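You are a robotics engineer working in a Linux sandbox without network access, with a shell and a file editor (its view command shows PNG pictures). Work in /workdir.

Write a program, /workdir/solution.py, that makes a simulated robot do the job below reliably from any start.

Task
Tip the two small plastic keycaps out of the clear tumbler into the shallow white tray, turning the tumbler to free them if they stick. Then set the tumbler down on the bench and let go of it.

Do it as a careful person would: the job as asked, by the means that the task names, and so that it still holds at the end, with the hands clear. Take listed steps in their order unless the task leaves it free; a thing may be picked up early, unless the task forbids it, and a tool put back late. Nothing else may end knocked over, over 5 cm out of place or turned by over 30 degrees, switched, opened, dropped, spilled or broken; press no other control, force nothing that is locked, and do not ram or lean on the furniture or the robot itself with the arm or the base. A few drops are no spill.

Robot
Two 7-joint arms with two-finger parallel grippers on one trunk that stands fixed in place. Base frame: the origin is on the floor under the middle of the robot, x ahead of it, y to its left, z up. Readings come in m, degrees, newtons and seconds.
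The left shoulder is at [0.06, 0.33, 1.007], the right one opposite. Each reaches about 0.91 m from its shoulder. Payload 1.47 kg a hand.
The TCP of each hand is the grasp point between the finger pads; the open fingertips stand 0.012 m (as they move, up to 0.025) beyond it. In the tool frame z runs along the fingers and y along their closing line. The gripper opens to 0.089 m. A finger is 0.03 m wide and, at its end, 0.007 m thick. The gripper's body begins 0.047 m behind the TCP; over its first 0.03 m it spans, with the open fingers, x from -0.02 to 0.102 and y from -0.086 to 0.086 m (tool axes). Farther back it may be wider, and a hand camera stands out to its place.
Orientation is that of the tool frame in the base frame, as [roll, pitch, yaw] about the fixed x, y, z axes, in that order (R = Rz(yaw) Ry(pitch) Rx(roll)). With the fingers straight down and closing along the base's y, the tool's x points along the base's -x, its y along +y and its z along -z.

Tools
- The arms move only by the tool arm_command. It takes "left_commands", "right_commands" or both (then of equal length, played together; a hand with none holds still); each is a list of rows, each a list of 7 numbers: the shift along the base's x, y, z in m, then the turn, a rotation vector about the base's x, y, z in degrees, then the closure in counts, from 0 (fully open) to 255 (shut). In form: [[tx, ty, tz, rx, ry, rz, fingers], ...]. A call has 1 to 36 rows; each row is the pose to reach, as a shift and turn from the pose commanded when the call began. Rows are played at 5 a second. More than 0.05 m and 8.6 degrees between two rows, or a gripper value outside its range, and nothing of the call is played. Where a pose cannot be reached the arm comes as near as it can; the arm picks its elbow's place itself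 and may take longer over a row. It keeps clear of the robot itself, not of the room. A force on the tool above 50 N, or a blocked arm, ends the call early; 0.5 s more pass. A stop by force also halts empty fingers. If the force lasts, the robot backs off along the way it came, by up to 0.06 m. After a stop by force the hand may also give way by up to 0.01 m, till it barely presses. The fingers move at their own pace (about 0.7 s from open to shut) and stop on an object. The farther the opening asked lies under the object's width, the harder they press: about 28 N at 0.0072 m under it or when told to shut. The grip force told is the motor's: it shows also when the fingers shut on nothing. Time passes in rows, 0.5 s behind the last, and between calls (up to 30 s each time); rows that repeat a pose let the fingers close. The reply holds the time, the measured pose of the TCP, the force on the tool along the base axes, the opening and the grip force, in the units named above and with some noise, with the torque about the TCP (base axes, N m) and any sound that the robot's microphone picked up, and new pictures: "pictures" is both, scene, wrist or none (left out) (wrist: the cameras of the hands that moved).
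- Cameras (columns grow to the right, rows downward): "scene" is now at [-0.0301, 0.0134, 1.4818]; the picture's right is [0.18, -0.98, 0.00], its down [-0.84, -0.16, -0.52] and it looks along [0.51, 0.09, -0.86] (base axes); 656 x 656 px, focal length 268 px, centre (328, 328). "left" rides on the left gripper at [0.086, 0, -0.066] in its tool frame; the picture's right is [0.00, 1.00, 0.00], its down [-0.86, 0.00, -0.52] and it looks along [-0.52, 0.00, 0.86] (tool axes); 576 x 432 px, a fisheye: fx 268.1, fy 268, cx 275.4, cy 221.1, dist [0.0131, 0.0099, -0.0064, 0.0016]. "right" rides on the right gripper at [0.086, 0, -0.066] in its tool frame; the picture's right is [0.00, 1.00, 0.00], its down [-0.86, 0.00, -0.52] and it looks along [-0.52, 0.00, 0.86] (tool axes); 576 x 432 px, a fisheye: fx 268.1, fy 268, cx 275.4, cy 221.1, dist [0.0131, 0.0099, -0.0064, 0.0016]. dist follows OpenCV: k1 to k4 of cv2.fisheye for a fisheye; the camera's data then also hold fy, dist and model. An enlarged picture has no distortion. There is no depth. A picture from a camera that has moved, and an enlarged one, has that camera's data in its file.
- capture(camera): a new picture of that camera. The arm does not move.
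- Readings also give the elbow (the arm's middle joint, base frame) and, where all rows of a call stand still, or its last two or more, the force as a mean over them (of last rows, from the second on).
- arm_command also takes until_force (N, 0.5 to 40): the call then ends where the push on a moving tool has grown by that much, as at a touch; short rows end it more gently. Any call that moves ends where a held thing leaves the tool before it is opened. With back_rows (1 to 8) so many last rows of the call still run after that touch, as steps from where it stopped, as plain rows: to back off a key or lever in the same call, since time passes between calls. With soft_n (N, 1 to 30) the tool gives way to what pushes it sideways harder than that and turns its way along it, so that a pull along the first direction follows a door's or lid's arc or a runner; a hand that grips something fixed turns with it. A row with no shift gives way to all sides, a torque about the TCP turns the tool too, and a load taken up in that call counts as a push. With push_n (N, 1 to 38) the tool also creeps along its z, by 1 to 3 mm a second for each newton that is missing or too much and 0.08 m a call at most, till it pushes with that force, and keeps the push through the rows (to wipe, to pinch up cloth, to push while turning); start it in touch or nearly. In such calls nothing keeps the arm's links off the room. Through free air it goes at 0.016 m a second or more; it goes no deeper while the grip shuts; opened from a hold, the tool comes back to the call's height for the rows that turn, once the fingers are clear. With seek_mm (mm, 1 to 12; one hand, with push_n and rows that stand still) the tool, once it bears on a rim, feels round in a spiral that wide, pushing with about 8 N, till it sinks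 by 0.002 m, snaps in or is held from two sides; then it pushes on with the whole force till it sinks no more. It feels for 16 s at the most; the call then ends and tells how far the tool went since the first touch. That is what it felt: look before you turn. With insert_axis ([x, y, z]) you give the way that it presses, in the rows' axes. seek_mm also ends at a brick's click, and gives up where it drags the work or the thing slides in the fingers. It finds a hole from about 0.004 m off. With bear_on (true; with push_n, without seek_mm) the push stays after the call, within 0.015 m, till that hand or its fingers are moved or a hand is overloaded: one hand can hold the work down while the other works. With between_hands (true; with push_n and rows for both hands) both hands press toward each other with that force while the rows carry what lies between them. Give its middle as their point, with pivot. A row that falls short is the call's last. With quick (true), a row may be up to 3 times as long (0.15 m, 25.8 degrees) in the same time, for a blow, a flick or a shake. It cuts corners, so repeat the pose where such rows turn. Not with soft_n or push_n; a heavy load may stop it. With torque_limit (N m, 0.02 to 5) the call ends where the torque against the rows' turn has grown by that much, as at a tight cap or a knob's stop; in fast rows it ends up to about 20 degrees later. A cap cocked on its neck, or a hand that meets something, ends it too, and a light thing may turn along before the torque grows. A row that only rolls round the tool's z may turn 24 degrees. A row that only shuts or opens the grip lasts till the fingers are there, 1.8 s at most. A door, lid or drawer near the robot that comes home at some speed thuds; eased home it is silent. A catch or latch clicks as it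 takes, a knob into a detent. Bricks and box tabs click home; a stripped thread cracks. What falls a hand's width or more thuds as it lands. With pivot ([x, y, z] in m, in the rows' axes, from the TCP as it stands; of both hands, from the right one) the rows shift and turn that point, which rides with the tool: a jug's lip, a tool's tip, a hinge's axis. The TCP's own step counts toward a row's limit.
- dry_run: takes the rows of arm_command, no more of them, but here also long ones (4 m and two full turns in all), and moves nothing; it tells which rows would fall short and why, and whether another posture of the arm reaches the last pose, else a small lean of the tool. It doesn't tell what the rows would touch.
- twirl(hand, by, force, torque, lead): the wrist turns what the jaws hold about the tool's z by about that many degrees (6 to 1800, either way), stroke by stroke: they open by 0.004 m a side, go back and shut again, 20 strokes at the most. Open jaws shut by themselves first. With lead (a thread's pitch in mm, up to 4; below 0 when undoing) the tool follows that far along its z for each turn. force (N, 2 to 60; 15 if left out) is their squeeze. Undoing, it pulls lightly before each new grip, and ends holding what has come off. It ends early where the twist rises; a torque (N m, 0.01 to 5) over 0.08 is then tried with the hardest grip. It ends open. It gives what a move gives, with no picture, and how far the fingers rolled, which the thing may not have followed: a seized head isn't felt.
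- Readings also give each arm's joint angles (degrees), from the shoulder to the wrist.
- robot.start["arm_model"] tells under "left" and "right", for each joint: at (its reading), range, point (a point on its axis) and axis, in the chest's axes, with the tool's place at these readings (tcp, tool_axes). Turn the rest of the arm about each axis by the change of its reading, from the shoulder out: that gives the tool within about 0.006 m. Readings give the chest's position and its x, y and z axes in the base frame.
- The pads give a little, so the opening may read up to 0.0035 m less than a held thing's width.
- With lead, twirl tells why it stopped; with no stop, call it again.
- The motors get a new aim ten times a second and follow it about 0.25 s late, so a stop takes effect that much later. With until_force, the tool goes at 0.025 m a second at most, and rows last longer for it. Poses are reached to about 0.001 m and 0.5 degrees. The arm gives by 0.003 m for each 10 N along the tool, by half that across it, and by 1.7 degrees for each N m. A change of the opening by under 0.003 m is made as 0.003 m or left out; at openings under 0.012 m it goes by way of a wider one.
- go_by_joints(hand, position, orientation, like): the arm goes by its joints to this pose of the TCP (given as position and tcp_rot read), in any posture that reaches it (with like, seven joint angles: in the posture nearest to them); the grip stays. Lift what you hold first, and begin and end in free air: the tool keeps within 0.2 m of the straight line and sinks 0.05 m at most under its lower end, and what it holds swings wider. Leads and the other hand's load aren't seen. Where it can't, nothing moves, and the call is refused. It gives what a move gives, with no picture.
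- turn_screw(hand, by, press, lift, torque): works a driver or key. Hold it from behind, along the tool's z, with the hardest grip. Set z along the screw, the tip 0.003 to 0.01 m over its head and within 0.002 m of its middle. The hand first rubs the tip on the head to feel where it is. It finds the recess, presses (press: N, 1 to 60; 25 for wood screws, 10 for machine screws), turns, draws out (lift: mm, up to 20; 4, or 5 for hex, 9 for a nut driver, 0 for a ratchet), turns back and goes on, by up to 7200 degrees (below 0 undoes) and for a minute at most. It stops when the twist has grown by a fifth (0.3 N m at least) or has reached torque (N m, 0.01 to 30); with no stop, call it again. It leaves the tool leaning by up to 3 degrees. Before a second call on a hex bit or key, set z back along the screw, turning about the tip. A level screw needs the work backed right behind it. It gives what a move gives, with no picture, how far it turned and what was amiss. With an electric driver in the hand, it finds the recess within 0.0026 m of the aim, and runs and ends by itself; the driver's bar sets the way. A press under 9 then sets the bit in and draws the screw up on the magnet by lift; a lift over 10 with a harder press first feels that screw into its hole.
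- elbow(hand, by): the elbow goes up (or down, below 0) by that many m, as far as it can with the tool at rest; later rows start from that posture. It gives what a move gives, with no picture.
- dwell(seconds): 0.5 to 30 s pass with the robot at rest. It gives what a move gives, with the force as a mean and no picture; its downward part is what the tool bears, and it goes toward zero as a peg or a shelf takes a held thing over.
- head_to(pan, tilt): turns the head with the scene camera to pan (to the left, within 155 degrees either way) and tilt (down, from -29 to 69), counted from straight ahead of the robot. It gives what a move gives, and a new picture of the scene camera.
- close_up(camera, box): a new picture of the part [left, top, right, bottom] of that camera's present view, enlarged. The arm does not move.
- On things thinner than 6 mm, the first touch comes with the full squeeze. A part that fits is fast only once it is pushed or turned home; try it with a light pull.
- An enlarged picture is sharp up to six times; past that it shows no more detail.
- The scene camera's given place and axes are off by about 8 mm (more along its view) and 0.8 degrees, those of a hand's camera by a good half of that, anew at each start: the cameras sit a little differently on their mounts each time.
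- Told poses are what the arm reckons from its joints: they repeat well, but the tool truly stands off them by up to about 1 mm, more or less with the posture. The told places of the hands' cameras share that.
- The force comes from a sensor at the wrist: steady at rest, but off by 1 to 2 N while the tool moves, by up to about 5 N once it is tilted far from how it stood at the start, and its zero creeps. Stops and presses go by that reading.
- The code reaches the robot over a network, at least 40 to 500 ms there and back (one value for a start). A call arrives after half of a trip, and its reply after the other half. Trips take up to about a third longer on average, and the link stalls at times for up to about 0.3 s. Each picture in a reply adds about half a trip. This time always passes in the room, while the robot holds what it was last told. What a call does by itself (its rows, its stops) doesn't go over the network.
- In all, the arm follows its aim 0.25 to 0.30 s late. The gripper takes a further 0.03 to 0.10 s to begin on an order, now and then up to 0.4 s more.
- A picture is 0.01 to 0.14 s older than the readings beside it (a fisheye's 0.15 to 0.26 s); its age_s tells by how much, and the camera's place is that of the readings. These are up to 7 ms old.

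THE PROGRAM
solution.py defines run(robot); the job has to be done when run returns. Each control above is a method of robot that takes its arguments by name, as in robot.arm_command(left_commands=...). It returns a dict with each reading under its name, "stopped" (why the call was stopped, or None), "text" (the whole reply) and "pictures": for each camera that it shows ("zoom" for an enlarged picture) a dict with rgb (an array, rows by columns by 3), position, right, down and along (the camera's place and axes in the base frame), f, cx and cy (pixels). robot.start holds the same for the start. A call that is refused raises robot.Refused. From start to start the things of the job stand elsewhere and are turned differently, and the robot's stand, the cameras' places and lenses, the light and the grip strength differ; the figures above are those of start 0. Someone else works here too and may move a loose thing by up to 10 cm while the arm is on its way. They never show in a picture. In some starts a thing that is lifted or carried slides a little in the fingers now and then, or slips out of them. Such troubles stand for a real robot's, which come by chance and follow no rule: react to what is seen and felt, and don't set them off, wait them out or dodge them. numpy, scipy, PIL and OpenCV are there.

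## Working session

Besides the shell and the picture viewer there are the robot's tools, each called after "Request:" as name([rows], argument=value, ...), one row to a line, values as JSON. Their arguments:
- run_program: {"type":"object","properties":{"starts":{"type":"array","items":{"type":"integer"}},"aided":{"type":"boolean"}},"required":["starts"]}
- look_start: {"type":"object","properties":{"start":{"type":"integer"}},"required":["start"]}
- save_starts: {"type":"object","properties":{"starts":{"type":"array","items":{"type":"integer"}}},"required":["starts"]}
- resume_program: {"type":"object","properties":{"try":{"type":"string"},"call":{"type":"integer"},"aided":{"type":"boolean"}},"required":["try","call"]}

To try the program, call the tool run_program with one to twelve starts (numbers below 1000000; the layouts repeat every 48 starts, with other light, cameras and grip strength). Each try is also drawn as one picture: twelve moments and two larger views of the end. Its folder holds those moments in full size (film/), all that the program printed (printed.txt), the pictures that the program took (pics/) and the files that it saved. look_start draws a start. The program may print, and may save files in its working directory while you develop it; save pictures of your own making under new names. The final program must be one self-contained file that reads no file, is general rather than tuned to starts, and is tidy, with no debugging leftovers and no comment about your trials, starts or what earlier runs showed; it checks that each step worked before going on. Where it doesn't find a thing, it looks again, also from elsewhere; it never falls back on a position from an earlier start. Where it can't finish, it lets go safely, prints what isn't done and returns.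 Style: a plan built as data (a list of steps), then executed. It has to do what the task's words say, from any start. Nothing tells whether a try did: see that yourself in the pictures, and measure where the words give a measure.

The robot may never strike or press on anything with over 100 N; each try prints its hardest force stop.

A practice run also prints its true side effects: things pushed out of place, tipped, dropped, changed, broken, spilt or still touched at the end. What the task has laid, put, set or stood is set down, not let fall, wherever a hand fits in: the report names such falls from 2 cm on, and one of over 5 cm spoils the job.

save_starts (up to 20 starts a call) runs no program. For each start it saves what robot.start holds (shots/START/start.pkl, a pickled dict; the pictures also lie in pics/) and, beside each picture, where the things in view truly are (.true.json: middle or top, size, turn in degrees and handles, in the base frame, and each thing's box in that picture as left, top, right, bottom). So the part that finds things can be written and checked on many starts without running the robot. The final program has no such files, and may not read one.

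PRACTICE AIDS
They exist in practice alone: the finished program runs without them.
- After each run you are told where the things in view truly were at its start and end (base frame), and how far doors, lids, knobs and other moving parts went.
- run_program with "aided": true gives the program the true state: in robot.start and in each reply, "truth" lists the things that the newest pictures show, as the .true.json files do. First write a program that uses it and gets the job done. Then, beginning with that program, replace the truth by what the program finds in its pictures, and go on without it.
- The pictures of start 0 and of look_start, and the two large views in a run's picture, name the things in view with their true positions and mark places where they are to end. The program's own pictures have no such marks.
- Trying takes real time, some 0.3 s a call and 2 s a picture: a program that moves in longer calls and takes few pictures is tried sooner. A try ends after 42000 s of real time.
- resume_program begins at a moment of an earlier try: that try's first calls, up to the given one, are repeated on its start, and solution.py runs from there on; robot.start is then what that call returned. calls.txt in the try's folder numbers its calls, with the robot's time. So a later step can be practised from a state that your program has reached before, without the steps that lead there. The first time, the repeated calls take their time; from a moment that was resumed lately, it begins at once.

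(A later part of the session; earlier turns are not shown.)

View /workdir/view/a.png

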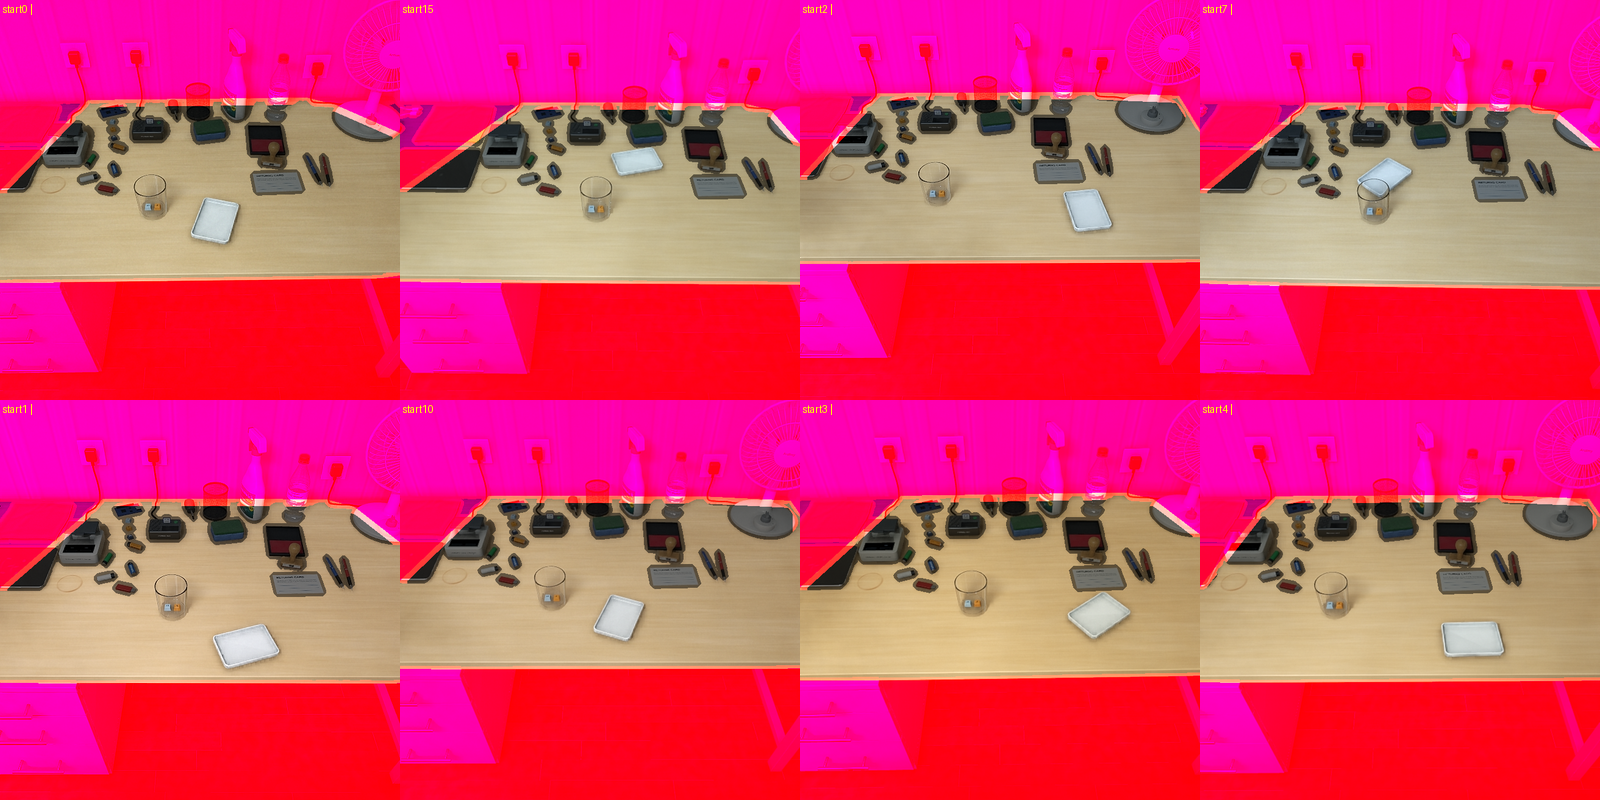

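```bash
cd /workdir && ls && cat src/a_geom.py && cat src/d_hand.py
```

```text
exp1.py
exp2.py
exp_base.py
kin.py
mont.py
pics
plan0.py
runs
shots
show_truth.py
showlog.py
solution.py
src
src_v0
start0
t1.py
t2.py
t3.py
t4.py
t5.py
t6.py
t7.py
view
"""Tip two keycaps out of a clear tumbler into a shallow tray, then set the tumbler down."""
from collections import namedtuple

import cv2
import numpy as np
from scipy import ndimage
from scipy.spatial.transform import Rotation

# Sizes of the things (m).
BENCH = 0.74                      # nominal height of the bench; measured anew by the hand's camera
CUP_HEIGHT, CUP_TOP, CUP_FOOT = 0.092, 0.039, 0.0345
TRAY_HALF, TRAY_CORNER = np.array([0.0675, 0.0475]), 0.010
TRAY_HEIGHT, TRAY_FLOOR, TRAY_WALL = 0.014, 0.004, 0.003
CAP_SIZE = 0.016
CAPS = {"orange": (-1, 0.35), "blue": (1, 0.085)}     # the way and least amount each differs from white in blueness

# The grip: from the side, fingers pointing a little down, camera above the rim.
GRIP_PITCH, GRIP_HEIGHT, GRIP_SHORT = 18.0, 0.038, 0.004
OPEN, SHUT = 0, 255
CARRY_HEIGHT = 0.038              # of the tumbler's foot: clear of the tray even after sliding in the fingers

# Tilts of the tumbler (degrees): for looking at the tray, with the rim at its lowest, and to end a pour.
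TILT_LOOK, TILT_LOW, TILT_POUR = 58.0, 92.0, 113.0
LOOK_ABOVE = 0.025

UP = np.array([0.0, 0.0, 1.0])
SIDE = {"left": 1.0, "right": -1.0}

# Outline of the hand and wrist in the tool frame: x, y, z and the radius round that point.
HAND_SHAPE = np.array(
    [[i * x, j * y, z, r] for i in (-1, 1) for j in (-1, 1) for x, y, z, r in (
        (0.015, 0.044, 0.018, 0.0), (0.015, 0.048, 0.003, 0.0), (0.016, 0.052, -0.012, 0.0),
        (0.016, 0.058, -0.027, 0.0), (0.016, 0.071, -0.042, 0.0), (0.012, 0.082, -0.055, 0.002),
        (0.012, 0.082, -0.075, 0.002), (0.0, 0.018, -0.11, 0.04))]
    + [[x, j * 0.018, z, 0.003] for j in (-1, 1) for x in (0.072, 0.102) for z in (-0.05, -0.085)]
    + [[0.0, 0.0, z, 0.047] for z in (-0.16, -0.205, -0.25)])


class Trouble(Exception):
    """A step did not have the effect that it should have had."""


# ---------------------------------------------------------------- geometry

def turn(axis, degrees):
    """Rotation matrix, or a stack of them, about a base axis."""
    vector = np.multiply.outer(np.radians(degrees), np.eye(3)["xyz".index(axis)])
    return Rotation.from_rotvec(vector).as_matrix()


def apply(rot, vector):
    return np.einsum("...ij,...j->...i", rot, vector)


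def transposed(rot):
    return np.swapaxes(rot, -1, -2)


def bearing(vector):
    return np.degrees(np.arctan2(vector[..., 1], vector[..., 0]))


def level(degrees):
    """Horizontal unit vector with this bearing."""
    return turn("z", degrees)[..., 0]


class Pose(namedtuple("Pose", "p R")):
    """A place and its axes; both may be stacks."""

    def __matmul__(self, other):
        return Pose(self.p + apply(self.R, other.p), self.R @ other.R)

    def inverse(self):
        return Pose(-apply(transposed(self.R), self.p), transposed(self.R))

    def shifted(self, by):
        return Pose(self.p + by, self.R)

    def pick(self, index):
        return Pose(self.p[index], self.R[index])

    def place(self, points):
        return self.p[..., None, :] + points @ transposed(self.R)

    def toward(self, other, part):
        swing = Rotation.from_matrix(other.R @ transposed(self.R)).as_rotvec()
        return Pose(self.p + (other.p - self.p) * part, Rotation.from_rotvec(swing * part).as_matrix() @ self.R)

    def gap(self, other):
        """Distance (m) and angle (degrees) to another pose."""
        angle = Rotation.from_matrix(other.R @ transposed(self.R)).magnitude()
        return np.linalg.norm(other.p - self.p, axis=-1), np.degrees(angle)

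    def tilt(self):
        return np.degrees(np.arccos(np.clip(self.R[..., 2, 2], -1, 1)))


def between(start, end, count):
    return [start.toward(end, k / count) for k in range(1, count + 1)]


# The tool in the tumbler's frame, whose origin is the middle of its foot and whose z is its axis.
GRIP = Pose(np.array([-GRIP_SHORT, 0.0, GRIP_HEIGHT]), turn("y", GRIP_PITCH - 90) @ turn("x", 180))
CUP_SHAPE = np.array([(CUP_FOOT + (CUP_TOP - CUP_FOOT) * h) * level(a) + CUP_HEIGHT * h * UP
                      for h in np.linspace(0, 1, 11) for a in range(0, 360, 15)])


def tray_distance(tray, points):
    """How far the points lie outside the tray's outline, seen from above (below 0: inside)."""
    over = np.abs((points - tray.p) @ tray.R)[..., :2] - (TRAY_HALF - TRAY_CORNER)
    return np.linalg.norm(np.maximum(over, 0), axis=-1) + np.minimum(over.max(-1), 0) - TRAY_CORNER


class Ground(namedtuple("Ground", "tray caps")):
    """The bench with the tray on it, and the keycaps (colour: place) known to lie in the tray."""

    def height(self, points):
        distance = tray_distance(self.tray, points)
        wall = TRAY_HEIGHT - np.maximum(np.abs(distance + TRAY_WALL / 2) - 0.006, 0)
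        height = np.maximum(wall, np.where(distance < 0, TRAY_FLOOR, 0.0))
        for cap in self.caps.values():
            near = np.linalg.norm((points - cap)[..., :2], axis=-1) < CAP_SIZE
            height = np.maximum(height, near * (TRAY_FLOOR + CAP_SIZE))
        return self.tray.p[2] + height

    def rise(self, tool, held):
        """How far the tool has to go up (below 0: may go down) for hand and tumbler to be just clear."""
        glass, hand = (tool @ held.inverse()).place(CUP_SHAPE), tool.place(HAND_SHAPE[:, :3])
        return np.maximum((self.height(glass) + 0.0025 - glass[..., 2]).max(-1),
                          (self.height(hand) + 0.004 + HAND_SHAPE[:, 3] - hand[..., 2]).max(-1))


# ---------------------------------------------------------------- moving

class Hand:
    """One arm: keeps its newest readings and plays paths of tool poses."""

    def __init__(self, robot, side):
        self.robot, self.side, self.fingers = robot, side, OPEN
        self.model = ArmModel(robot.start, side)
        self.read(robot.start)

    def read(self, reply):
        name = self.side + "_"
        self.pose = Pose(np.array(reply[name + "position"], float),
                         Rotation.from_euler("xyz", reply[name + "tcp_rot"], degrees=True).as_matrix())
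        self.joints = np.radians([reply[name + "joint angles"]])
        self.width = reply[name + "gripper_width"]
        self.force = np.array(reply.get(name + "mean force", reply[name + "contact_force"]), float)
        self.stopped = reply["stopped"]

    def rows(self, path, step, degrees):
        """Rows for arm_command that pass along the path in even steps no longer than those given."""
        path = [self.pose] + list(path)
        gaps = np.array([a.gap(b) for a, b in zip(path, path[1:])]) / (step, degrees)
        ends = np.r_[0, np.cumsum(gaps.max(1) + 1e-6)]
        marks = np.linspace(0, ends[-1], int(ends[-1]) + 2)[1:]
        parts = np.interp(marks, ends, np.arange(len(path))).clip(0, len(path) - 1 - 1e-9)
        return [path[int(part)].toward(path[int(part) + 1], part % 1) for part in parts]

    def command(self, poses, base):
        return [[*map(float, pose.p - base.p),
                 *map(float, Rotation.from_matrix(pose.R @ base.R.T).as_rotvec(degrees=True)), self.fingers]
                for pose in poses]

    def move(self, path, step=0.025, degrees=5.0, settle=1, **options):
        """Follow the path. True if the tool got to its end."""
        poses = self.rows(path, step, degrees)
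        poses += poses[-1:] * settle
        for first in range(0, len(poses), 36):
            rows = self.command(poses[first:first + 36], self.pose)
            self.read(self.robot.arm_command(**{self.side + "_commands": rows}, pictures="none", **options))
            if self.stopped:
                return False
        distance, angle = self.pose.gap(poses[-1])
        return distance < 0.004 and angle < 2.0

    def set_fingers(self, closure):
        self.fingers = closure
        rows = [[0, 0, 0, 0, 0, 0, closure]] * 3
        self.read(self.robot.arm_command(**{self.side + "_commands": rows}, pictures="none"))

    def go_by_joints(self, pose, joints):
        orientation = Rotation.from_matrix(pose.R).as_euler("xyz", degrees=True)
        self.read(self.robot.go_by_joints(hand=self.side, position=pose.p.tolist(), orientation=orientation.tolist(),
                                          like=np.degrees(joints).tolist()))
        return not self.stopped
```

```bash
cd /workdir && cat src/b_view.py
```

```text
# ---------------------------------------------------------------- pictures

class View:
    """A picture with its camera. A mount is the camera's offset from its given place: shift and turn."""

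    def __init__(self, picture, tool=None):
        self.rgb = picture["rgb"].astype(np.float32)
        self.tool = tool
        self.camera = Pose(np.array(picture["position"], float),
                           np.array([picture["right"], picture["down"], picture["along"]], float).T)
        self.focal = np.array([picture["f"], picture.get("fy", picture["f"])])
        self.centre = np.array([picture["cx"], picture["cy"]])
        self.dist = picture["dist"] if picture.get("model") == "fisheye" else None
        self.mount = np.zeros(6)
        self.grey = self.rgb.mean(2)
        smooth = cv2.GaussianBlur(self.rgb, (0, 0), 0.7) + 4
        self.blueness = np.log(smooth[..., 2] / smooth[..., 0])

    def project(self, points, mount=None):
        mount = self.mount if mount is None else mount
        camera = self.camera @ Pose(mount[:3], Rotation.from_rotvec(mount[3:]).as_matrix())
        local = (points - camera.p) @ camera.R
        if self.dist is None:
            return local[..., :2] / np.maximum(local[..., 2:], 1e-3) * self.focal + self.centre
        off = np.maximum(np.linalg.norm(local[..., :2], axis=-1, keepdims=True), 1e-9)
        angle = np.minimum(np.arctan2(off, local[..., 2:]), 1.6)
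        bent = angle * (1 + sum(k * angle ** (2 * n + 2) for n, k in enumerate(self.dist)))
        return local[..., :2] / off * bent * self.focal + self.centre

    @staticmethod
    def sample(image, pixels):
        """The image at a two-dimensional array of pixels; 0 outside it."""
        return cv2.remap(image.astype(np.float32, copy=False), pixels.astype(np.float32), None, cv2.INTER_LINEAR)

    def dark_lines(self, width):
        """How much darker each pixel is than both of its sides, for lines under this many pixels wide."""
        log = np.log(cv2.GaussianBlur(self.grey, (0, 0), 0.6) + 12)
        disc = cv2.getStructuringElement(cv2.MORPH_ELLIPSE, (width, width))
        return cv2.GaussianBlur(cv2.morphologyEx(log, cv2.MORPH_BLACKHAT, disc), (0, 0), width / 10)

    def paleness(self):
        """Blueness of what is bright: high on the white tray, low on the wood."""
        return cv2.GaussianBlur(self.blueness * (self.grey > 45) - 0.5 * (self.grey <= 45), (0, 0), 0.6)

    def clear(self, *blocks):
        """Mask of the pixels that show the room, less the outlines of the given point sets."""
        mask = np.zeros(self.grey.shape, np.uint8)
        mask[4:-4, 4:-4] = 1
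        if self.dist is not None:
            rows, columns = np.indices(mask.shape)
            mask[np.hypot(columns - self.centre[0], rows - self.centre[1]) > 1.04 * self.focal[0]] = 0
            mask[int(self.centre[1] + 0.62 * self.focal[1]):] = 0
        for points in blocks:
            hull = cv2.convexHull(self.project(points).round().astype(np.int32))
            cv2.fillConvexPoly(mask, hull, 0)
            cv2.polylines(mask, [hull], True, 0, 7)
        return mask

    def fingers(self):
        """The outlines of the two fingers of the hand that carries this camera."""
        if self.tool is None:
            return []
        shape = HAND_SHAPE[(HAND_SHAPE[:, 3] == 0) & (HAND_SHAPE[:, 1] > 0), :3]
        shape = np.r_[shape + [0, 0.007, 0], shape * [1, 0, 1] + [0, 0.042, 0]]
        return [self.tool.place(shape * [1, side, 1]) for side in (-1, 1)]


Fit = namedtuple("Fit", "values doubt support seen")


def fit_outline(view, outline, guess, spread, image, least, reaches, mask, line=False):
    """Fit a model's outline to the image's lines, or to its steps down towards the outside.

    outline(values) gives pixels on the outline and pixels just ahead of them. The result holds the
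    values, their standard errors, the share of the visible outline that the image bears out, and the
    share of the outline that is visible.
    """
    values, spread = np.array(guess, float), np.array(spread, float)
    for reach in reaches:
        pixels, ahead = outline(values)
        normal = (ahead - pixels)[:, ::-1] * [-1, 1]
        normal /= np.maximum(np.linalg.norm(normal, axis=1, keepdims=True), 1e-9)
        steps = np.arange(-reach, reach + 0.1, 0.25)
        probes = pixels[:, None] + steps[:, None] * normal[:, None]
        if line:
            response = view.sample(image, probes)
        else:
            response = view.sample(image, probes - normal[:, None]) - view.sample(image, probes + normal[:, None])
        response = response * (view.sample(mask, probes) > 0.99)
        best = np.argmax(response * (1 - 0.4 * (steps / reach) ** 2), axis=1)
        visible = view.sample(mask, pixels[None])[0] > 0.99
        found = visible & (response[np.arange(len(best)), best] > least)
        target = pixels + steps[best, None] * normal

        def misses(trial):
            return ((outline(trial)[0] - target) * normal).sum(1)

        for _ in range(3):
            miss = misses(values)
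            slopes = np.array([(misses(values + 0.01 * step) - miss) / 0.01 for step in np.diag(spread)]).T
            weight = 0.25 * found / (1 + (miss / max(reach / 4, 0.8)) ** 2) ** 2
            pull = slopes.T @ (weight * miss) + (values - guess) / spread
            variance = np.linalg.inv(slopes.T @ (weight[:, None] * slopes) + np.eye(len(values)))
            values -= spread * (variance @ pull)
    support = (found & (np.abs(misses(values)) < 1.8)).sum() / max(visible.sum(), 1)
    return Fit(values, spread * np.sqrt(np.diag(variance)), support, visible.mean())


def fit_mount(view, width):
    """Where the hand's camera truly sits, from the edges of the open fingers in its picture."""
    corners = np.array([[0.015, 0.0065, 0.012], [0.015, 0.003, 0.012], [0.011, 0, 0.012], [-0.012, 0, 0.012],
                        [-0.015, 0, 0.008], [-0.015, 0, -0.022]]) + [0, width / 2, 0]
    edges = [np.linspace(a, b, n) for a, b, n in zip(corners[::2], corners[1::2], (8, 20, 20))]
    points = np.concatenate(edges)
    ahead = np.concatenate([edge + 0.01 * (edge[-1] - edge[0]) for edge in edges])
    points, ahead = np.r_[points, ahead * [1, -1, 1]], np.r_[ahead, points * [1, -1, 1]]
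    both = view.tool.place(np.array([points, ahead]))
    darkness = -np.minimum(cv2.GaussianBlur(view.grey, (0, 0), 0.8), 130)
    return fit_outline(view, lambda mount: view.project(both, mount), np.zeros(6), [0.004] * 3 + [0.006] * 3,
                       darkness, 8, (24, 24, 12, 6, 3), np.ones_like(darkness))


def rim(radius):
    """Points round the dark line of the tumbler's rim, and points just ahead of them."""
    return np.array([radius * level(np.arange(0, 360, 3) + ahead) + CUP_HEIGHT * UP for ahead in (0, 1)])


# From close by, the line shows nearer to the inside of the glass.
RIM, RIM_CLOSE = rim(CUP_TOP - 0.0005), rim(CUP_TOP - 0.0016)


def fit_standing_cup(view, cup, spread):
    """The middle of the upright tumbler's foot, from the dark line of its rim."""
    return fit_outline(view, lambda foot: view.project(foot + RIM), cup, spread, view.dark_lines(11), 0.04,
                       (12, 8, 4, 3), view.clear(*view.fingers()), line=True)


def fit_held_cup(view, held):
    """The tool's pose in the frame of the tumbler between its fingers, and the fit."""
    def cup(values):
        shift = Pose(values[..., :3], Rotation.from_rotvec(values[..., 3:]).as_matrix())
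        return shift @ held.inverse()

    lines = view.dark_lines(15)
    grid = np.stack(np.meshgrid(np.arange(-0.03, 0.0121, 0.003), 0, np.arange(-0.012, 0.0151, 0.003), 0,
                                np.radians(np.arange(-32, 32.1, 4)), 0), axis=-1).reshape(-1, 6)
    blurred = cv2.GaussianBlur(np.minimum(lines, 0.3), (0, 0), 3)
    guess = grid[np.argmax(view.sample(blurred, view.project((view.tool @ cup(grid)).place(RIM_CLOSE[0, ::2]))).mean(1))]
    fit = fit_outline(view, lambda values: view.project((view.tool @ cup(values)).place(RIM_CLOSE)), guess,
                      (0.01, 0.001, 0.01, 0.02, 0.2, 0.02), lines, 0.05, (14, 8, 5, 4), view.clear(), line=True)
    return cup(fit.values).inverse(), fit


def tray_outline():
    """Points round the tray's upper edge, and the outward direction at each."""
    inner, points, outward = TRAY_HALF - TRAY_CORNER, [], []
    for quarter, signs in enumerate(((1, 1), (-1, 1), (-1, -1), (1, -1))):
        corner, last = np.r_[inner * signs, 0], np.r_[inner * (signs[1], -signs[0]), 0]
        count = int(np.linalg.norm(corner - last) / 0.004)
        points += [*np.linspace(last, corner, count), corner, corner]
        outward += [level(90 * quarter + angle) for angle in [0] * count + [30, 60]]
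    return np.array(points) + TRAY_CORNER * np.array(outward), np.array(outward)


TRAY_EDGE, TRAY_OUTWARD = tray_outline()


def fit_tray(view, tray, spread, reaches, blocks=()):
    """The tray's pose from its outline against the wood, and the fit."""
    def pose(values):
        return Pose(values[:3], turn("z", values[3]))

    facing = (((view.camera.p - tray.p) @ tray.R - TRAY_EDGE) * TRAY_OUTWARD).sum(1, keepdims=True) > 0
    edge = TRAY_EDGE + np.where(facing, -0.001 * TRAY_OUTWARD, (TRAY_HEIGHT - 0.0013) * UP)
    both = np.array([edge, edge + 0.0005 * np.cross(UP, TRAY_OUTWARD)])
    fit = fit_outline(view, lambda values: view.project(pose(values).place(both)), np.r_[tray.p, bearing(tray.R[:, 0])],
                      spread, view.paleness(), 0.07, reaches, view.clear(*view.fingers(), *blocks))
    return pose(fit.values), fit


def peaks(score, count, apart):
    """Indices of the highest cells that are the highest within this many cells."""
    rows, columns = np.nonzero(score == ndimage.maximum_filter(score, 2 * apart + 1))
    order = np.argsort(-score[rows, columns])[:count]
    return list(zip(rows[order], columns[order]))


def square(cell, count):
    """Level grid of points round the origin."""
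    steps = np.arange(-count, count + 1) * cell
    return np.stack([*np.meshgrid(steps, steps), np.zeros((len(steps),) * 2)], axis=-1)


def find_tray(view, middle, half, blocks=()):
    """The tray's pose, searched for on the bench round the middle; None if it does not show."""
    cell, lift = 0.003, TRAY_HEIGHT / 2 * UP
    places = middle + lift + square(cell, round(half / cell))
    pixels = view.project(places)
    seen = (view.sample(view.clear(*view.fingers(), *blocks), pixels) > 0.99).astype(np.float32)
    if seen.sum() < 500:
        return None
    paleness = view.sample(view.paleness(), pixels)
    pale = np.clip((paleness - np.percentile(paleness[seen > 0], 25) - 0.15) / 0.15, 0, 1) * seen
    yaws, scores = np.arange(0, 180, 7.5), []
    for yaw in yaws:
        distance = tray_distance(Pose(np.zeros(3), turn("z", yaw)), square(cell, 32))
        zones = (distance < -0.003, abs(distance + 0.008) < 0.005, abs(distance - 0.011) < 0.005)
        score = 0
        for weight, zone in zip((0.4, 0.6, -1), zones):
            total, share = (cv2.filter2D(image, -1, zone / zone.sum(), borderType=cv2.BORDER_CONSTANT)
                            for image in (pale, seen))
            score = score + weight * total / np.maximum(share, 0.45 if weight > 0 else 0.1)
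        scores.append(score)
    best, yaw = np.max(scores, axis=0), yaws[np.argmax(scores, axis=0)]
    found = []
    for index in peaks(best, 6, 10):
        guess = Pose(places[index] - lift, turn("z", yaw[index]))
        tray, fit = fit_tray(view, guess, (0.015, 0.015, 0.008, 6), (14, 8, 4, 3), blocks)
        off = abs(tray.p[2] - middle[2]) / np.linalg.norm(view.camera.p - tray.p)
        if best[index] > 0.6 and fit.support > 0.7 and fit.seen > 0.35 and off < 0.045 and fit.doubt[2] < 0.0065:
            found.append((fit.support + fit.seen, tray))
    return max(found, key=lambda pair: pair[0])[1] if found else None


def find_cup(view, middle, half):
    """The foot of the upright tumbler, searched for round the middle; None if it does not show."""
    cell = 0.0015
    places = middle + CUP_HEIGHT * UP + square(cell, round(half / cell))
    lines = view.sample(np.minimum(view.dark_lines(11), 0.15) * view.clear(*view.fingers()), view.project(places))
    off = np.linalg.norm(square(cell, 36), axis=-1) - CUP_TOP
    ring, beside = np.exp(-(off / 0.002) ** 2), np.exp(-((abs(off) - 0.007) / 0.003) ** 2)
    score = cv2.filter2D(lines, -1, ring / ring.sum() - beside / beside.sum(), borderType=cv2.BORDER_CONSTANT)
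    for index in peaks(score, 4, 12):
        fit = fit_standing_cup(view, places[index] - CUP_HEIGHT * UP, (0.01, 0.01, 0.01))
        grey = view.sample(view.grey, view.project(fit.values + CUP_HEIGHT * UP + square(cell, 36)))
        see_through = np.median(grey[off < -0.006]) > 0.65 * np.median(grey[off > 0.006])
        if score[index] > 0.035 and fit.support > 0.7 and fit.seen > 0.5 and see_through \
                and abs(fit.values[2] - middle[2]) < 0.03:
            return fit.values
    return None


def caps_in_tray(view, tray, blocks=()):
    """The keycaps that show on the tray's floor, as colour: place."""
    cell = 0.001
    places = tray.place(square(cell, 70) + (TRAY_FLOOR + CAP_SIZE / 3) * UP)
    pixels = view.project(places)
    inside = (tray_distance(tray, places) < -0.005) & (view.sample(view.clear(*view.fingers(), *blocks), pixels) > 0.99)
    if inside.sum() < 1500:
        return {}
    blueness = cv2.GaussianBlur(view.sample(view.blueness, pixels), (0, 0), 1.0)
    shade = np.where(inside, blueness, np.median(blueness[inside]))
    around = ndimage.zoom(ndimage.median_filter(shade[::4, ::4], 11), len(shade) / len(shade[::4]), order=1)
    caps = {}
    for colour, (sign, least) in CAPS.items():
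        blobs, count = ndimage.label(ndimage.binary_opening(sign * (shade - around) > least, np.ones((5, 5))))
        for blob in (blobs == n for n in range(1, count + 1)):
            if 0.25 < blob.sum() * (cell / CAP_SIZE) ** 2 < 2.5 and np.ptp(np.argwhere(blob), axis=0).max() * cell < 2 * CAP_SIZE:
                caps[colour] = places[blob].mean(0)
    return caps


class Clutter:
    """What a view from the head shows on the bench besides bare wood, the tumbler and the tray."""

    def __init__(self, view, cup, tray):
        self.view, self.bench = view, tray.p[2]
        colour = np.log(cv2.GaussianBlur(view.rgb, (0, 0), 1.2) + 4)
        pixels = view.project((cup + tray.p) / 2 + square(0.005, 25))
        wood = np.median(view.sample(colour, pixels).reshape(-1, 3), axis=0)
        change = colour - wood
        bare = (np.ptp(change, axis=2) < 0.16) & (np.abs(change.mean(2)) < 0.6)
        walls = np.r_[TRAY_EDGE, TRAY_EDGE + TRAY_HEIGHT * UP]
        bare |= (view.clear(cup + CUP_SHAPE, tray.place(walls)) == 0) & (view.clear() > 0)
        regions, _ = ndimage.label(ndimage.binary_opening(bare, np.ones((5, 5))))
        top = np.argwhere(regions == np.argmax(np.bincount(regions[regions > 0])))[:, ::-1]
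        self.top = cv2.fillConvexPoly(np.zeros(bare.shape, np.float32), cv2.convexHull(top.astype(np.int32)), 1)
        self.things = ndimage.binary_dilation(ndimage.binary_opening(~bare, np.ones((2, 2))), iterations=5)
        self.feet = self.things & ndimage.binary_erosion(self.top, iterations=12)

    def on_bench(self, points):
        return self.view.project(points * (1 - UP) + self.bench * UP)

    def cost(self, poses, held):
        """A penalty for stacks of tool poses at which hand or tumbler may be inside some other thing."""
        hits = 0
        for tool in poses:
            points = tool.place(np.r_[HAND_SHAPE[:, :3], held.inverse().place(CUP_SHAPE[::5])])
            points[:, :len(HAND_SHAPE), 2] -= HAND_SHAPE[:, 3]
            hits = hits + (self.view.sample(self.feet, self.on_bench(points))
                           * self.view.sample(self.things, self.view.project(points))).sum(1)
        return 0.8 * np.tanh(hits / 6)

    def is_free(self, spots):
        """Whether the tumbler would stand on bare wood, well in from the edge, at each of these spots."""
        disc = np.concatenate([radius * level(np.arange(0, 360, 20)) for radius in (0.01, 0.025, 0.04, 0.05)])
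        return self.view.sample(self.top * ~self.things, self.on_bench(spots[:, None] + disc)).min(1) > 0.5
```

```bash
cd /workdir && cat src/c_plan.py && cat exp2.py
```

```text
# ---------------------------------------------------------------- planning

class ArmModel:
    """Kinematics of one arm, for many postures at once."""

    def __init__(self, start, side):
        model = start["arm_model"][side]
        chest = Pose(np.array(start["chest position"]), np.array(start["chest axes"]).T)
        self.at = np.radians(model["at"])
        self.low, self.high = np.radians(model["range"]).T
        self.points = chest.place(np.array(model["point"]))
        axes = np.array(model["axis"]) @ chest.R.T
        self.axes = axes / np.linalg.norm(axes, axis=1, keepdims=True)
        self.cross = np.array([np.cross(np.eye(3), axis) for axis in self.axes])
        self.tool = chest @ Pose(np.array(model["tcp"]), np.array(model["tool_axes"]).T)
        self.shoulder = self.points[0]
        self.span = np.linalg.norm(np.diff(self.points[[0, 3, 4]], axis=0), axis=1).sum()
        wrist = (self.tool.p - self.points[4]) @ self.tool.R
        self.hand_length, self.wrist_offset = wrist[2], np.linalg.norm(wrist[:2])

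    def forward(self, joints):
        """The tool's pose, and a point and the direction of each joint's axis."""
        change = (joints - self.at)[:, :, None, None]
        turns = np.eye(3) + np.sin(change) * self.cross + (1 - np.cos(change)) * (self.cross @ self.cross)
        rot, shift = np.tile(np.eye(3), (len(joints), 1, 1)), 0.0
        points, axes = np.empty((2, len(joints), 7, 3))
        for j in range(7):
            points[:, j], axes[:, j] = rot @ self.points[j] + shift, rot @ self.axes[j]
            rot = rot @ turns[:, j]
            shift = points[:, j] - rot @ self.points[j]
        return Pose(rot @ self.tool.p + shift, rot @ self.tool.R), points, axes

    def solve(self, joints, goal, rounds=4):
        """The nearest joints that reach the goal, and what is left of the error."""
        for _ in range(rounds):
            tool, points, axes = self.forward(joints)
            twist = Rotation.from_matrix(goal.R @ transposed(tool.R)).as_rotvec()
            error = np.concatenate([goal.p - tool.p, 0.3 * twist], axis=1)
            rates = np.concatenate([np.cross(axes, tool.p[:, None] - points), 0.3 * axes], axis=2)
            step = (rates @ np.linalg.solve(transposed(rates) @ rates + 1e-4 * np.eye(6), error[..., None]))[..., 0]
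            step /= np.maximum(1, np.abs(step).max(1, keepdims=True) / 0.4)
            joints = np.clip(joints + step, self.low, self.high)
        return joints, np.linalg.norm(error, axis=1)

    def strain(self, joints, bench):
        """0 for an easy posture, growing as it nears a limit, the trunk or the bench; inf if barred."""
        _, points, axes = self.forward(joints)
        elbow, wrist = points[:, 3], points[:, 4]
        margins = np.array([
            (np.minimum(joints - self.low, self.high - joints).min(1) - 0.08) / 0.35,
            (np.radians(125) - joints[:, 5]) / 0.35,
            (self.span - np.linalg.norm(wrist - self.shoulder, axis=1) - 0.002) / 0.025,
            (wrist[:, 2] - 0.065 - 0.04 * np.abs(axes[:, 5, 2]) - bench) / 0.035,
            (elbow[:, 2] - 0.15 - bench) / 0.08,
            (np.linalg.norm(elbow[:, :2], axis=1) - 0.13) / 0.05]).min(0)
        return np.where(margins > 0, np.maximum(1 - margins, 0) ** 2, np.inf)

    def follow(self, joints, path, bench):
        """Joints at the end of the path, and the cost of following it."""
        worst, travel = np.zeros((2, len(joints)))
        joints = joints.copy()
        for pose in path:
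            live = np.flatnonzero(np.isfinite(worst))
            if not len(live):
                break
            goal = Pose(np.broadcast_to(pose.p, (len(joints), 3))[live], np.broadcast_to(pose.R, (len(joints), 3, 3))[live])
            moved, error = self.solve(joints[live], goal)
            travel[live] += np.linalg.norm(moved - joints[live], axis=1)
            worst[live] = np.maximum(worst[live], np.where(error < 0.001, self.strain(moved, bench), np.inf))
            joints[live] = moved
        return joints, worst + 0.04 * travel


# Where the rim's lowest point is held (tray frame), where the mouth points (from the tray's x)
# and how far the hand is turned about the tumbler's axis (0: on top of it).
Pour = namedtuple("Pour", "spot heading spin")


def pour_pose(ground, pour, tilt, held, above=0.0):
    """Tool pose that holds the tumbler at this tilt, as low over the tray as hand and tumbler fit."""
    tray = ground.tray
    axes = tray.R @ turn("z", pour.heading) @ turn("y", tilt) @ turn("z", pour.spin)
    lip = CUP_TOP * level(-pour.spin) + CUP_HEIGHT * UP
    tool = Pose(tray.p + apply(tray.R, pour.spot) - apply(axes, lip), axes) @ held
    return tool.shifted(np.multiply.outer(ground.rise(tool, held) + above, UP))


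def lip_height(tool, held):
    """Height of the rim's lowest point."""
    cup = tool @ held.inverse()
    return cup.p[..., 2] + CUP_HEIGHT * cup.R[..., 2, 2] - CUP_TOP * np.sin(np.radians(cup.tilt()))


def pour_options(ground, held):
    """Ways to pour, each with its risk that a keycap hops out: a high drop or little room ahead."""
    grid = np.array([(x, y, heading, spin) for x in np.linspace(-0.04, 0.04, 7) for y in (-0.018, 0.0, 0.018)
                     for heading in range(0, 360, 15) for spin in range(-60, 61, 15)])
    spot = np.c_[grid[:, :2], np.zeros(len(grid))]
    room = []
    for fan, weight in ((0, 1.0), (-25, 1.15), (25, 1.15), (-70, 1.9), (70, 1.9), (180, 2.6)):
        way = level(grid[:, 2] + fan)[:, :2]
        ahead = ((TRAY_HALF - TRAY_WALL) - np.sign(way) * spot[:, :2]) / np.maximum(np.abs(way), 1e-6)
        room.append(weight * ahead.min(1))
    room = np.min(room, axis=0)
    keep = room > 0.045
    pours = Pour(spot[keep], grid[keep, 2], grid[keep, 3])
    drop = lip_height(pour_pose(ground, pours, TILT_LOW, held), held) - ground.tray.p[2] - TRAY_FLOOR
    return pours, 5 * (drop + 0.005) / room[keep]


def swung(arm, start, place):
    """The start pose carried level to above this place, turning with the arm about its shoulder."""
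    swing = bearing(place - arm.shoulder) - bearing(start.p - arm.shoulder)
    return Pose(place * (1 - UP) + start.p * UP, turn("z", swing) @ start.R)


def carry_path(arm, start, end):
    """Swing the tumbler over to the tray, then lean it."""
    over = swung(arm, start, end.p)
    return between(start, over, 4) + between(over, end, 6)


def tipping_path(ground, pour, held):
    return [pour_pose(ground, pour, TILT_LOOK, held, LOOK_ABOVE)] + [
        pour_pose(ground, pour, tilt, held) for tilt in np.linspace(TILT_LOOK + 14, TILT_POUR, 5)]


def rank_pours(arm, joints, starts, costs, ground, held, clutter, most):
    """Pairs of a start (with its joints and cost so far) and a pour, cheapest first: (cost, start's index, pour)."""
    pours, risk = pour_options(ground, held)
    low = pour_pose(ground, pours, TILT_LOW, held)
    risk = risk + clutter.cost([low], held)
    stretch = np.linalg.norm(low.p - arm.hand_length * low.R[:, :, 2] - arm.shoulder, axis=1) - arm.span
    order = np.argsort(np.where(stretch < arm.wrist_offset, risk + 25 * np.maximum(stretch + 0.02, 0), np.inf))
    _, first = np.unique(np.c_[pours.heading, pours.spin][order], axis=0, return_index=True)
    chosen = order[np.sort(first)][:most]
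    pours = Pour(*(field[chosen] for field in pours))
    i, k = (index.ravel() for index in np.indices((len(joints), len(chosen))))
    look, *tipping = (pose.pick(k) for pose in tipping_path(ground, pours, held))
    carrying = carry_path(arm, starts.pick(i), look)
    total = arm.follow(joints[i], carrying + tipping, ground.tray.p[2])[1] + costs[i] + risk[chosen][k]
    live = np.flatnonzero(np.isfinite(total))
    if len(live):
        total[live] += clutter.cost([pose.pick(live) for pose in carrying[1::2]], held)
    return [(total[n], i[n], Pour(*(field[k[n]] for field in pours))) for n in live[np.argsort(total[live])][:200]]


def approach_poses(cup, yaw):
    """Tool poses for the grip, just short of it, and high above that."""
    grip = Pose(cup, turn("z", yaw)) @ GRIP
    near = grip.shifted(0.02 * UP - 0.075 * level(yaw))
    return grip, near, near.shifted(0.18 * UP - 0.02 * level(yaw))


def grip_options(arm, cup, clutter):
    """Distinct ways for this arm to grip the tumbler: yaw, joints at the grip and high above it, cost."""
    random = np.random.default_rng(0)
    yaw = np.repeat(bearing(cup - arm.shoulder) + np.arange(-45, 46, 15), 60)
    seeds = random.uniform(arm.low, arm.high, (len(yaw), 7))
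    seeds[:, :4] = np.radians([30, 65, -20, 90]) + random.normal(0, 0.5, (len(yaw), 4))
    grip, near, high = approach_poses(cup, yaw)
    joints, _ = arm.solve(seeds, grip, 30)
    above, cost = arm.follow(joints, [grip] + between(grip, near, 2) + between(near, high, 3), cup[2])
    cost += clutter.cost([grip, near], GRIP)
    order = np.argsort(cost)[:np.isfinite(cost).sum()]
    _, first = np.unique(np.c_[yaw, np.round(joints[:, [2, 4, 6]] / 0.8)][order], axis=0, return_index=True)
    keep = order[np.sort(first)][:40]
    return yaw[keep], joints[keep], above[keep], cost[keep]


Grip = namedtuple("Grip", "cost side yaw joints")


def rank_grips(arms, cup, ground, clutter):
    """Hands, sides of approach and postures from which a pour can be reached, best first."""
    grips = []
    for side, arm in arms.items():
        yaw, joints, above, cost = grip_options(arm, cup, clutter)
        if len(yaw):
            lifted = approach_poses(cup, yaw)[0].shifted(CARRY_HEIGHT * UP)
            ranked = rank_pours(arm, joints, lifted, cost, ground, GRIP, clutter, 70)
            grips += {i: Grip(total, side, yaw[i], above[i]) for total, i, _ in reversed(ranked)}.values()
    return sorted(grips, key=lambda grip: grip.cost)

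import pickle
np.set_printoptions(precision=4,suppress=True,linewidth=170)
class NoClutter:
    def cost(s,poses,held): return 0.0
import builtins
def print(*a):
    builtins.print(*a,file=open('trace.txt','a'))
def run(robot):
    log=[]; T={}
    def snap(tag,r,hand=None):
        for t in r.get('truth',[]): T[t['name']]=t
        pic=list(r['pictures'].values())[0]
        log.append(dict(tag=tag,pic=pic,truth=r.get('truth',[]),side=hand and hand.side,pose=hand and tuple(hand.pose),width=hand and hand.width))
        pickle.dump(log,open('log.pkl','wb'))
        return r
    def things():
        cup=np.array(T['tumbler']['centre']); cup[2]=.74; tp=np.array(T['weighing tray']['centre']); tp[2]=.74
        return cup,Pose(tp,turn('z',T['weighing tray']['yaw']))
    def look(tag):
        r=snap(tag,robot.capture(camera=h.side),h); cup,tray=things()
        caps=[((np.array(t['centre'])-tray.p)@tray.R*1000).round().tolist() for t in r['truth'] if 'keycap' in t['name'] and t['centre'][0]<0.97]
        print(tag,'w',h.width,'F',h.force,h.stopped,'cup',T['tumbler']['centre'],T['tumbler']['tilt'],'tray',tray.p[:2],'caps',caps)
        return caps
    hands={s:Hand(robot,s) for s in SIDE}
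    for s,h in hands.items():
        sh=h.model.shoulder; sw=SIDE[s]*50-bearing(h.pose.p-sh)
        h.move([Pose(sh+turn('z',sw*k)@(h.pose.p-sh),turn('z',sw*k)@h.pose.R) for k in np.linspace(0,1,6)],0.045,8,0)
    r=snap('scene',robot.head_to(pan=0,tilt=45)); pic=r['pictures']['scene']; w=int(pic['f']*0.5)
    snap('zoom',robot.close_up(camera='scene',box=[328-w,328-w,328+w,328+w]))
    cup,tray=things()
    c=choose_grip({s:h.model for s,h in hands.items()},cup,tray,NoClutter())[0]; h=hands[c.side]; print(c)
    grip,near,high=approach_poses(cup,c.yaw)
    h.go_by_joints(high,c.joints); look('high')
    grip,near,high=approach_poses(things()[0],c.yaw)
    h.move([near]); look('near')
    if np.linalg.norm(things()[0]-cup)>0.003:
        print('MOVED'); cup=things()[0]; grip,near,high=approach_poses(cup,c.yaw); h.move([near.shifted(-0.03*level(c.yaw)),near]); look('near')
    h.move([grip],0.015); look('at')
    h.set_fingers(SHUT); look('shut')
    up=grip.shifted(CARRY_HEIGHT*UP); h.move([up],0.01,settle=3); look('lifted')
    pour=c.pour
    for k in range(2):
        tray=things()[1]
        _,_,pour=best_pour(h.model,h.joints,Pose(h.pose.p[None],h.pose.R[None]),np.zeros(1),pour_options(tray,GRIP),tray,GRIP,NoClutter(),200)
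        path=carry_path(h.model,h.pose,pour_pose(tray,pour,TILT_READY,GRIP,READY_ABOVE),GRIP)
        if k==0: h.move(path[:4]); look('over'); home=path[:4]
    print(pour)
    h.move(path); look('ready')
    tray=things()[1]
    h.move([pour_pose(tray,pour,t,GRIP,0.008) for t in (72,TILT_BRINK)],0.01,3); look('brink')
    low=lip_of(pour_pose(tray,pour,TILT_LOW,GRIP),GRIP)[2]
    def at(t):
        p=pour_pose(tray,pour,t,GRIP); return p.shifted(UP*max(0,low-lip_of(p,GRIP)[2]))
    h.move([at(t) for t in (87,90)],0.002,0.6); caps=look(90)
    for t in range(93,131,3):
        h.move([at(t)],0.002,0.2); caps=look(t)
        if len(caps)==2 and all(c[2]<13 for c in caps): break
    h.move([h.pose.shifted(0.02*UP)],0.006); look('raised')
    h.move([pour_pose(tray,pour,TILT_READY,GRIP,READY_ABOVE)]); caps=look('check')
    h.move(path[::-1]+home[::-1]+[up]); look('back')
    h.move([grip.shifted(-0.005*UP)],0.003,until_force=4); look('down')
    h.set_fingers(OPEN); h.move([near],0.015); look('away')
    print('RESULT',caps,pour)
```

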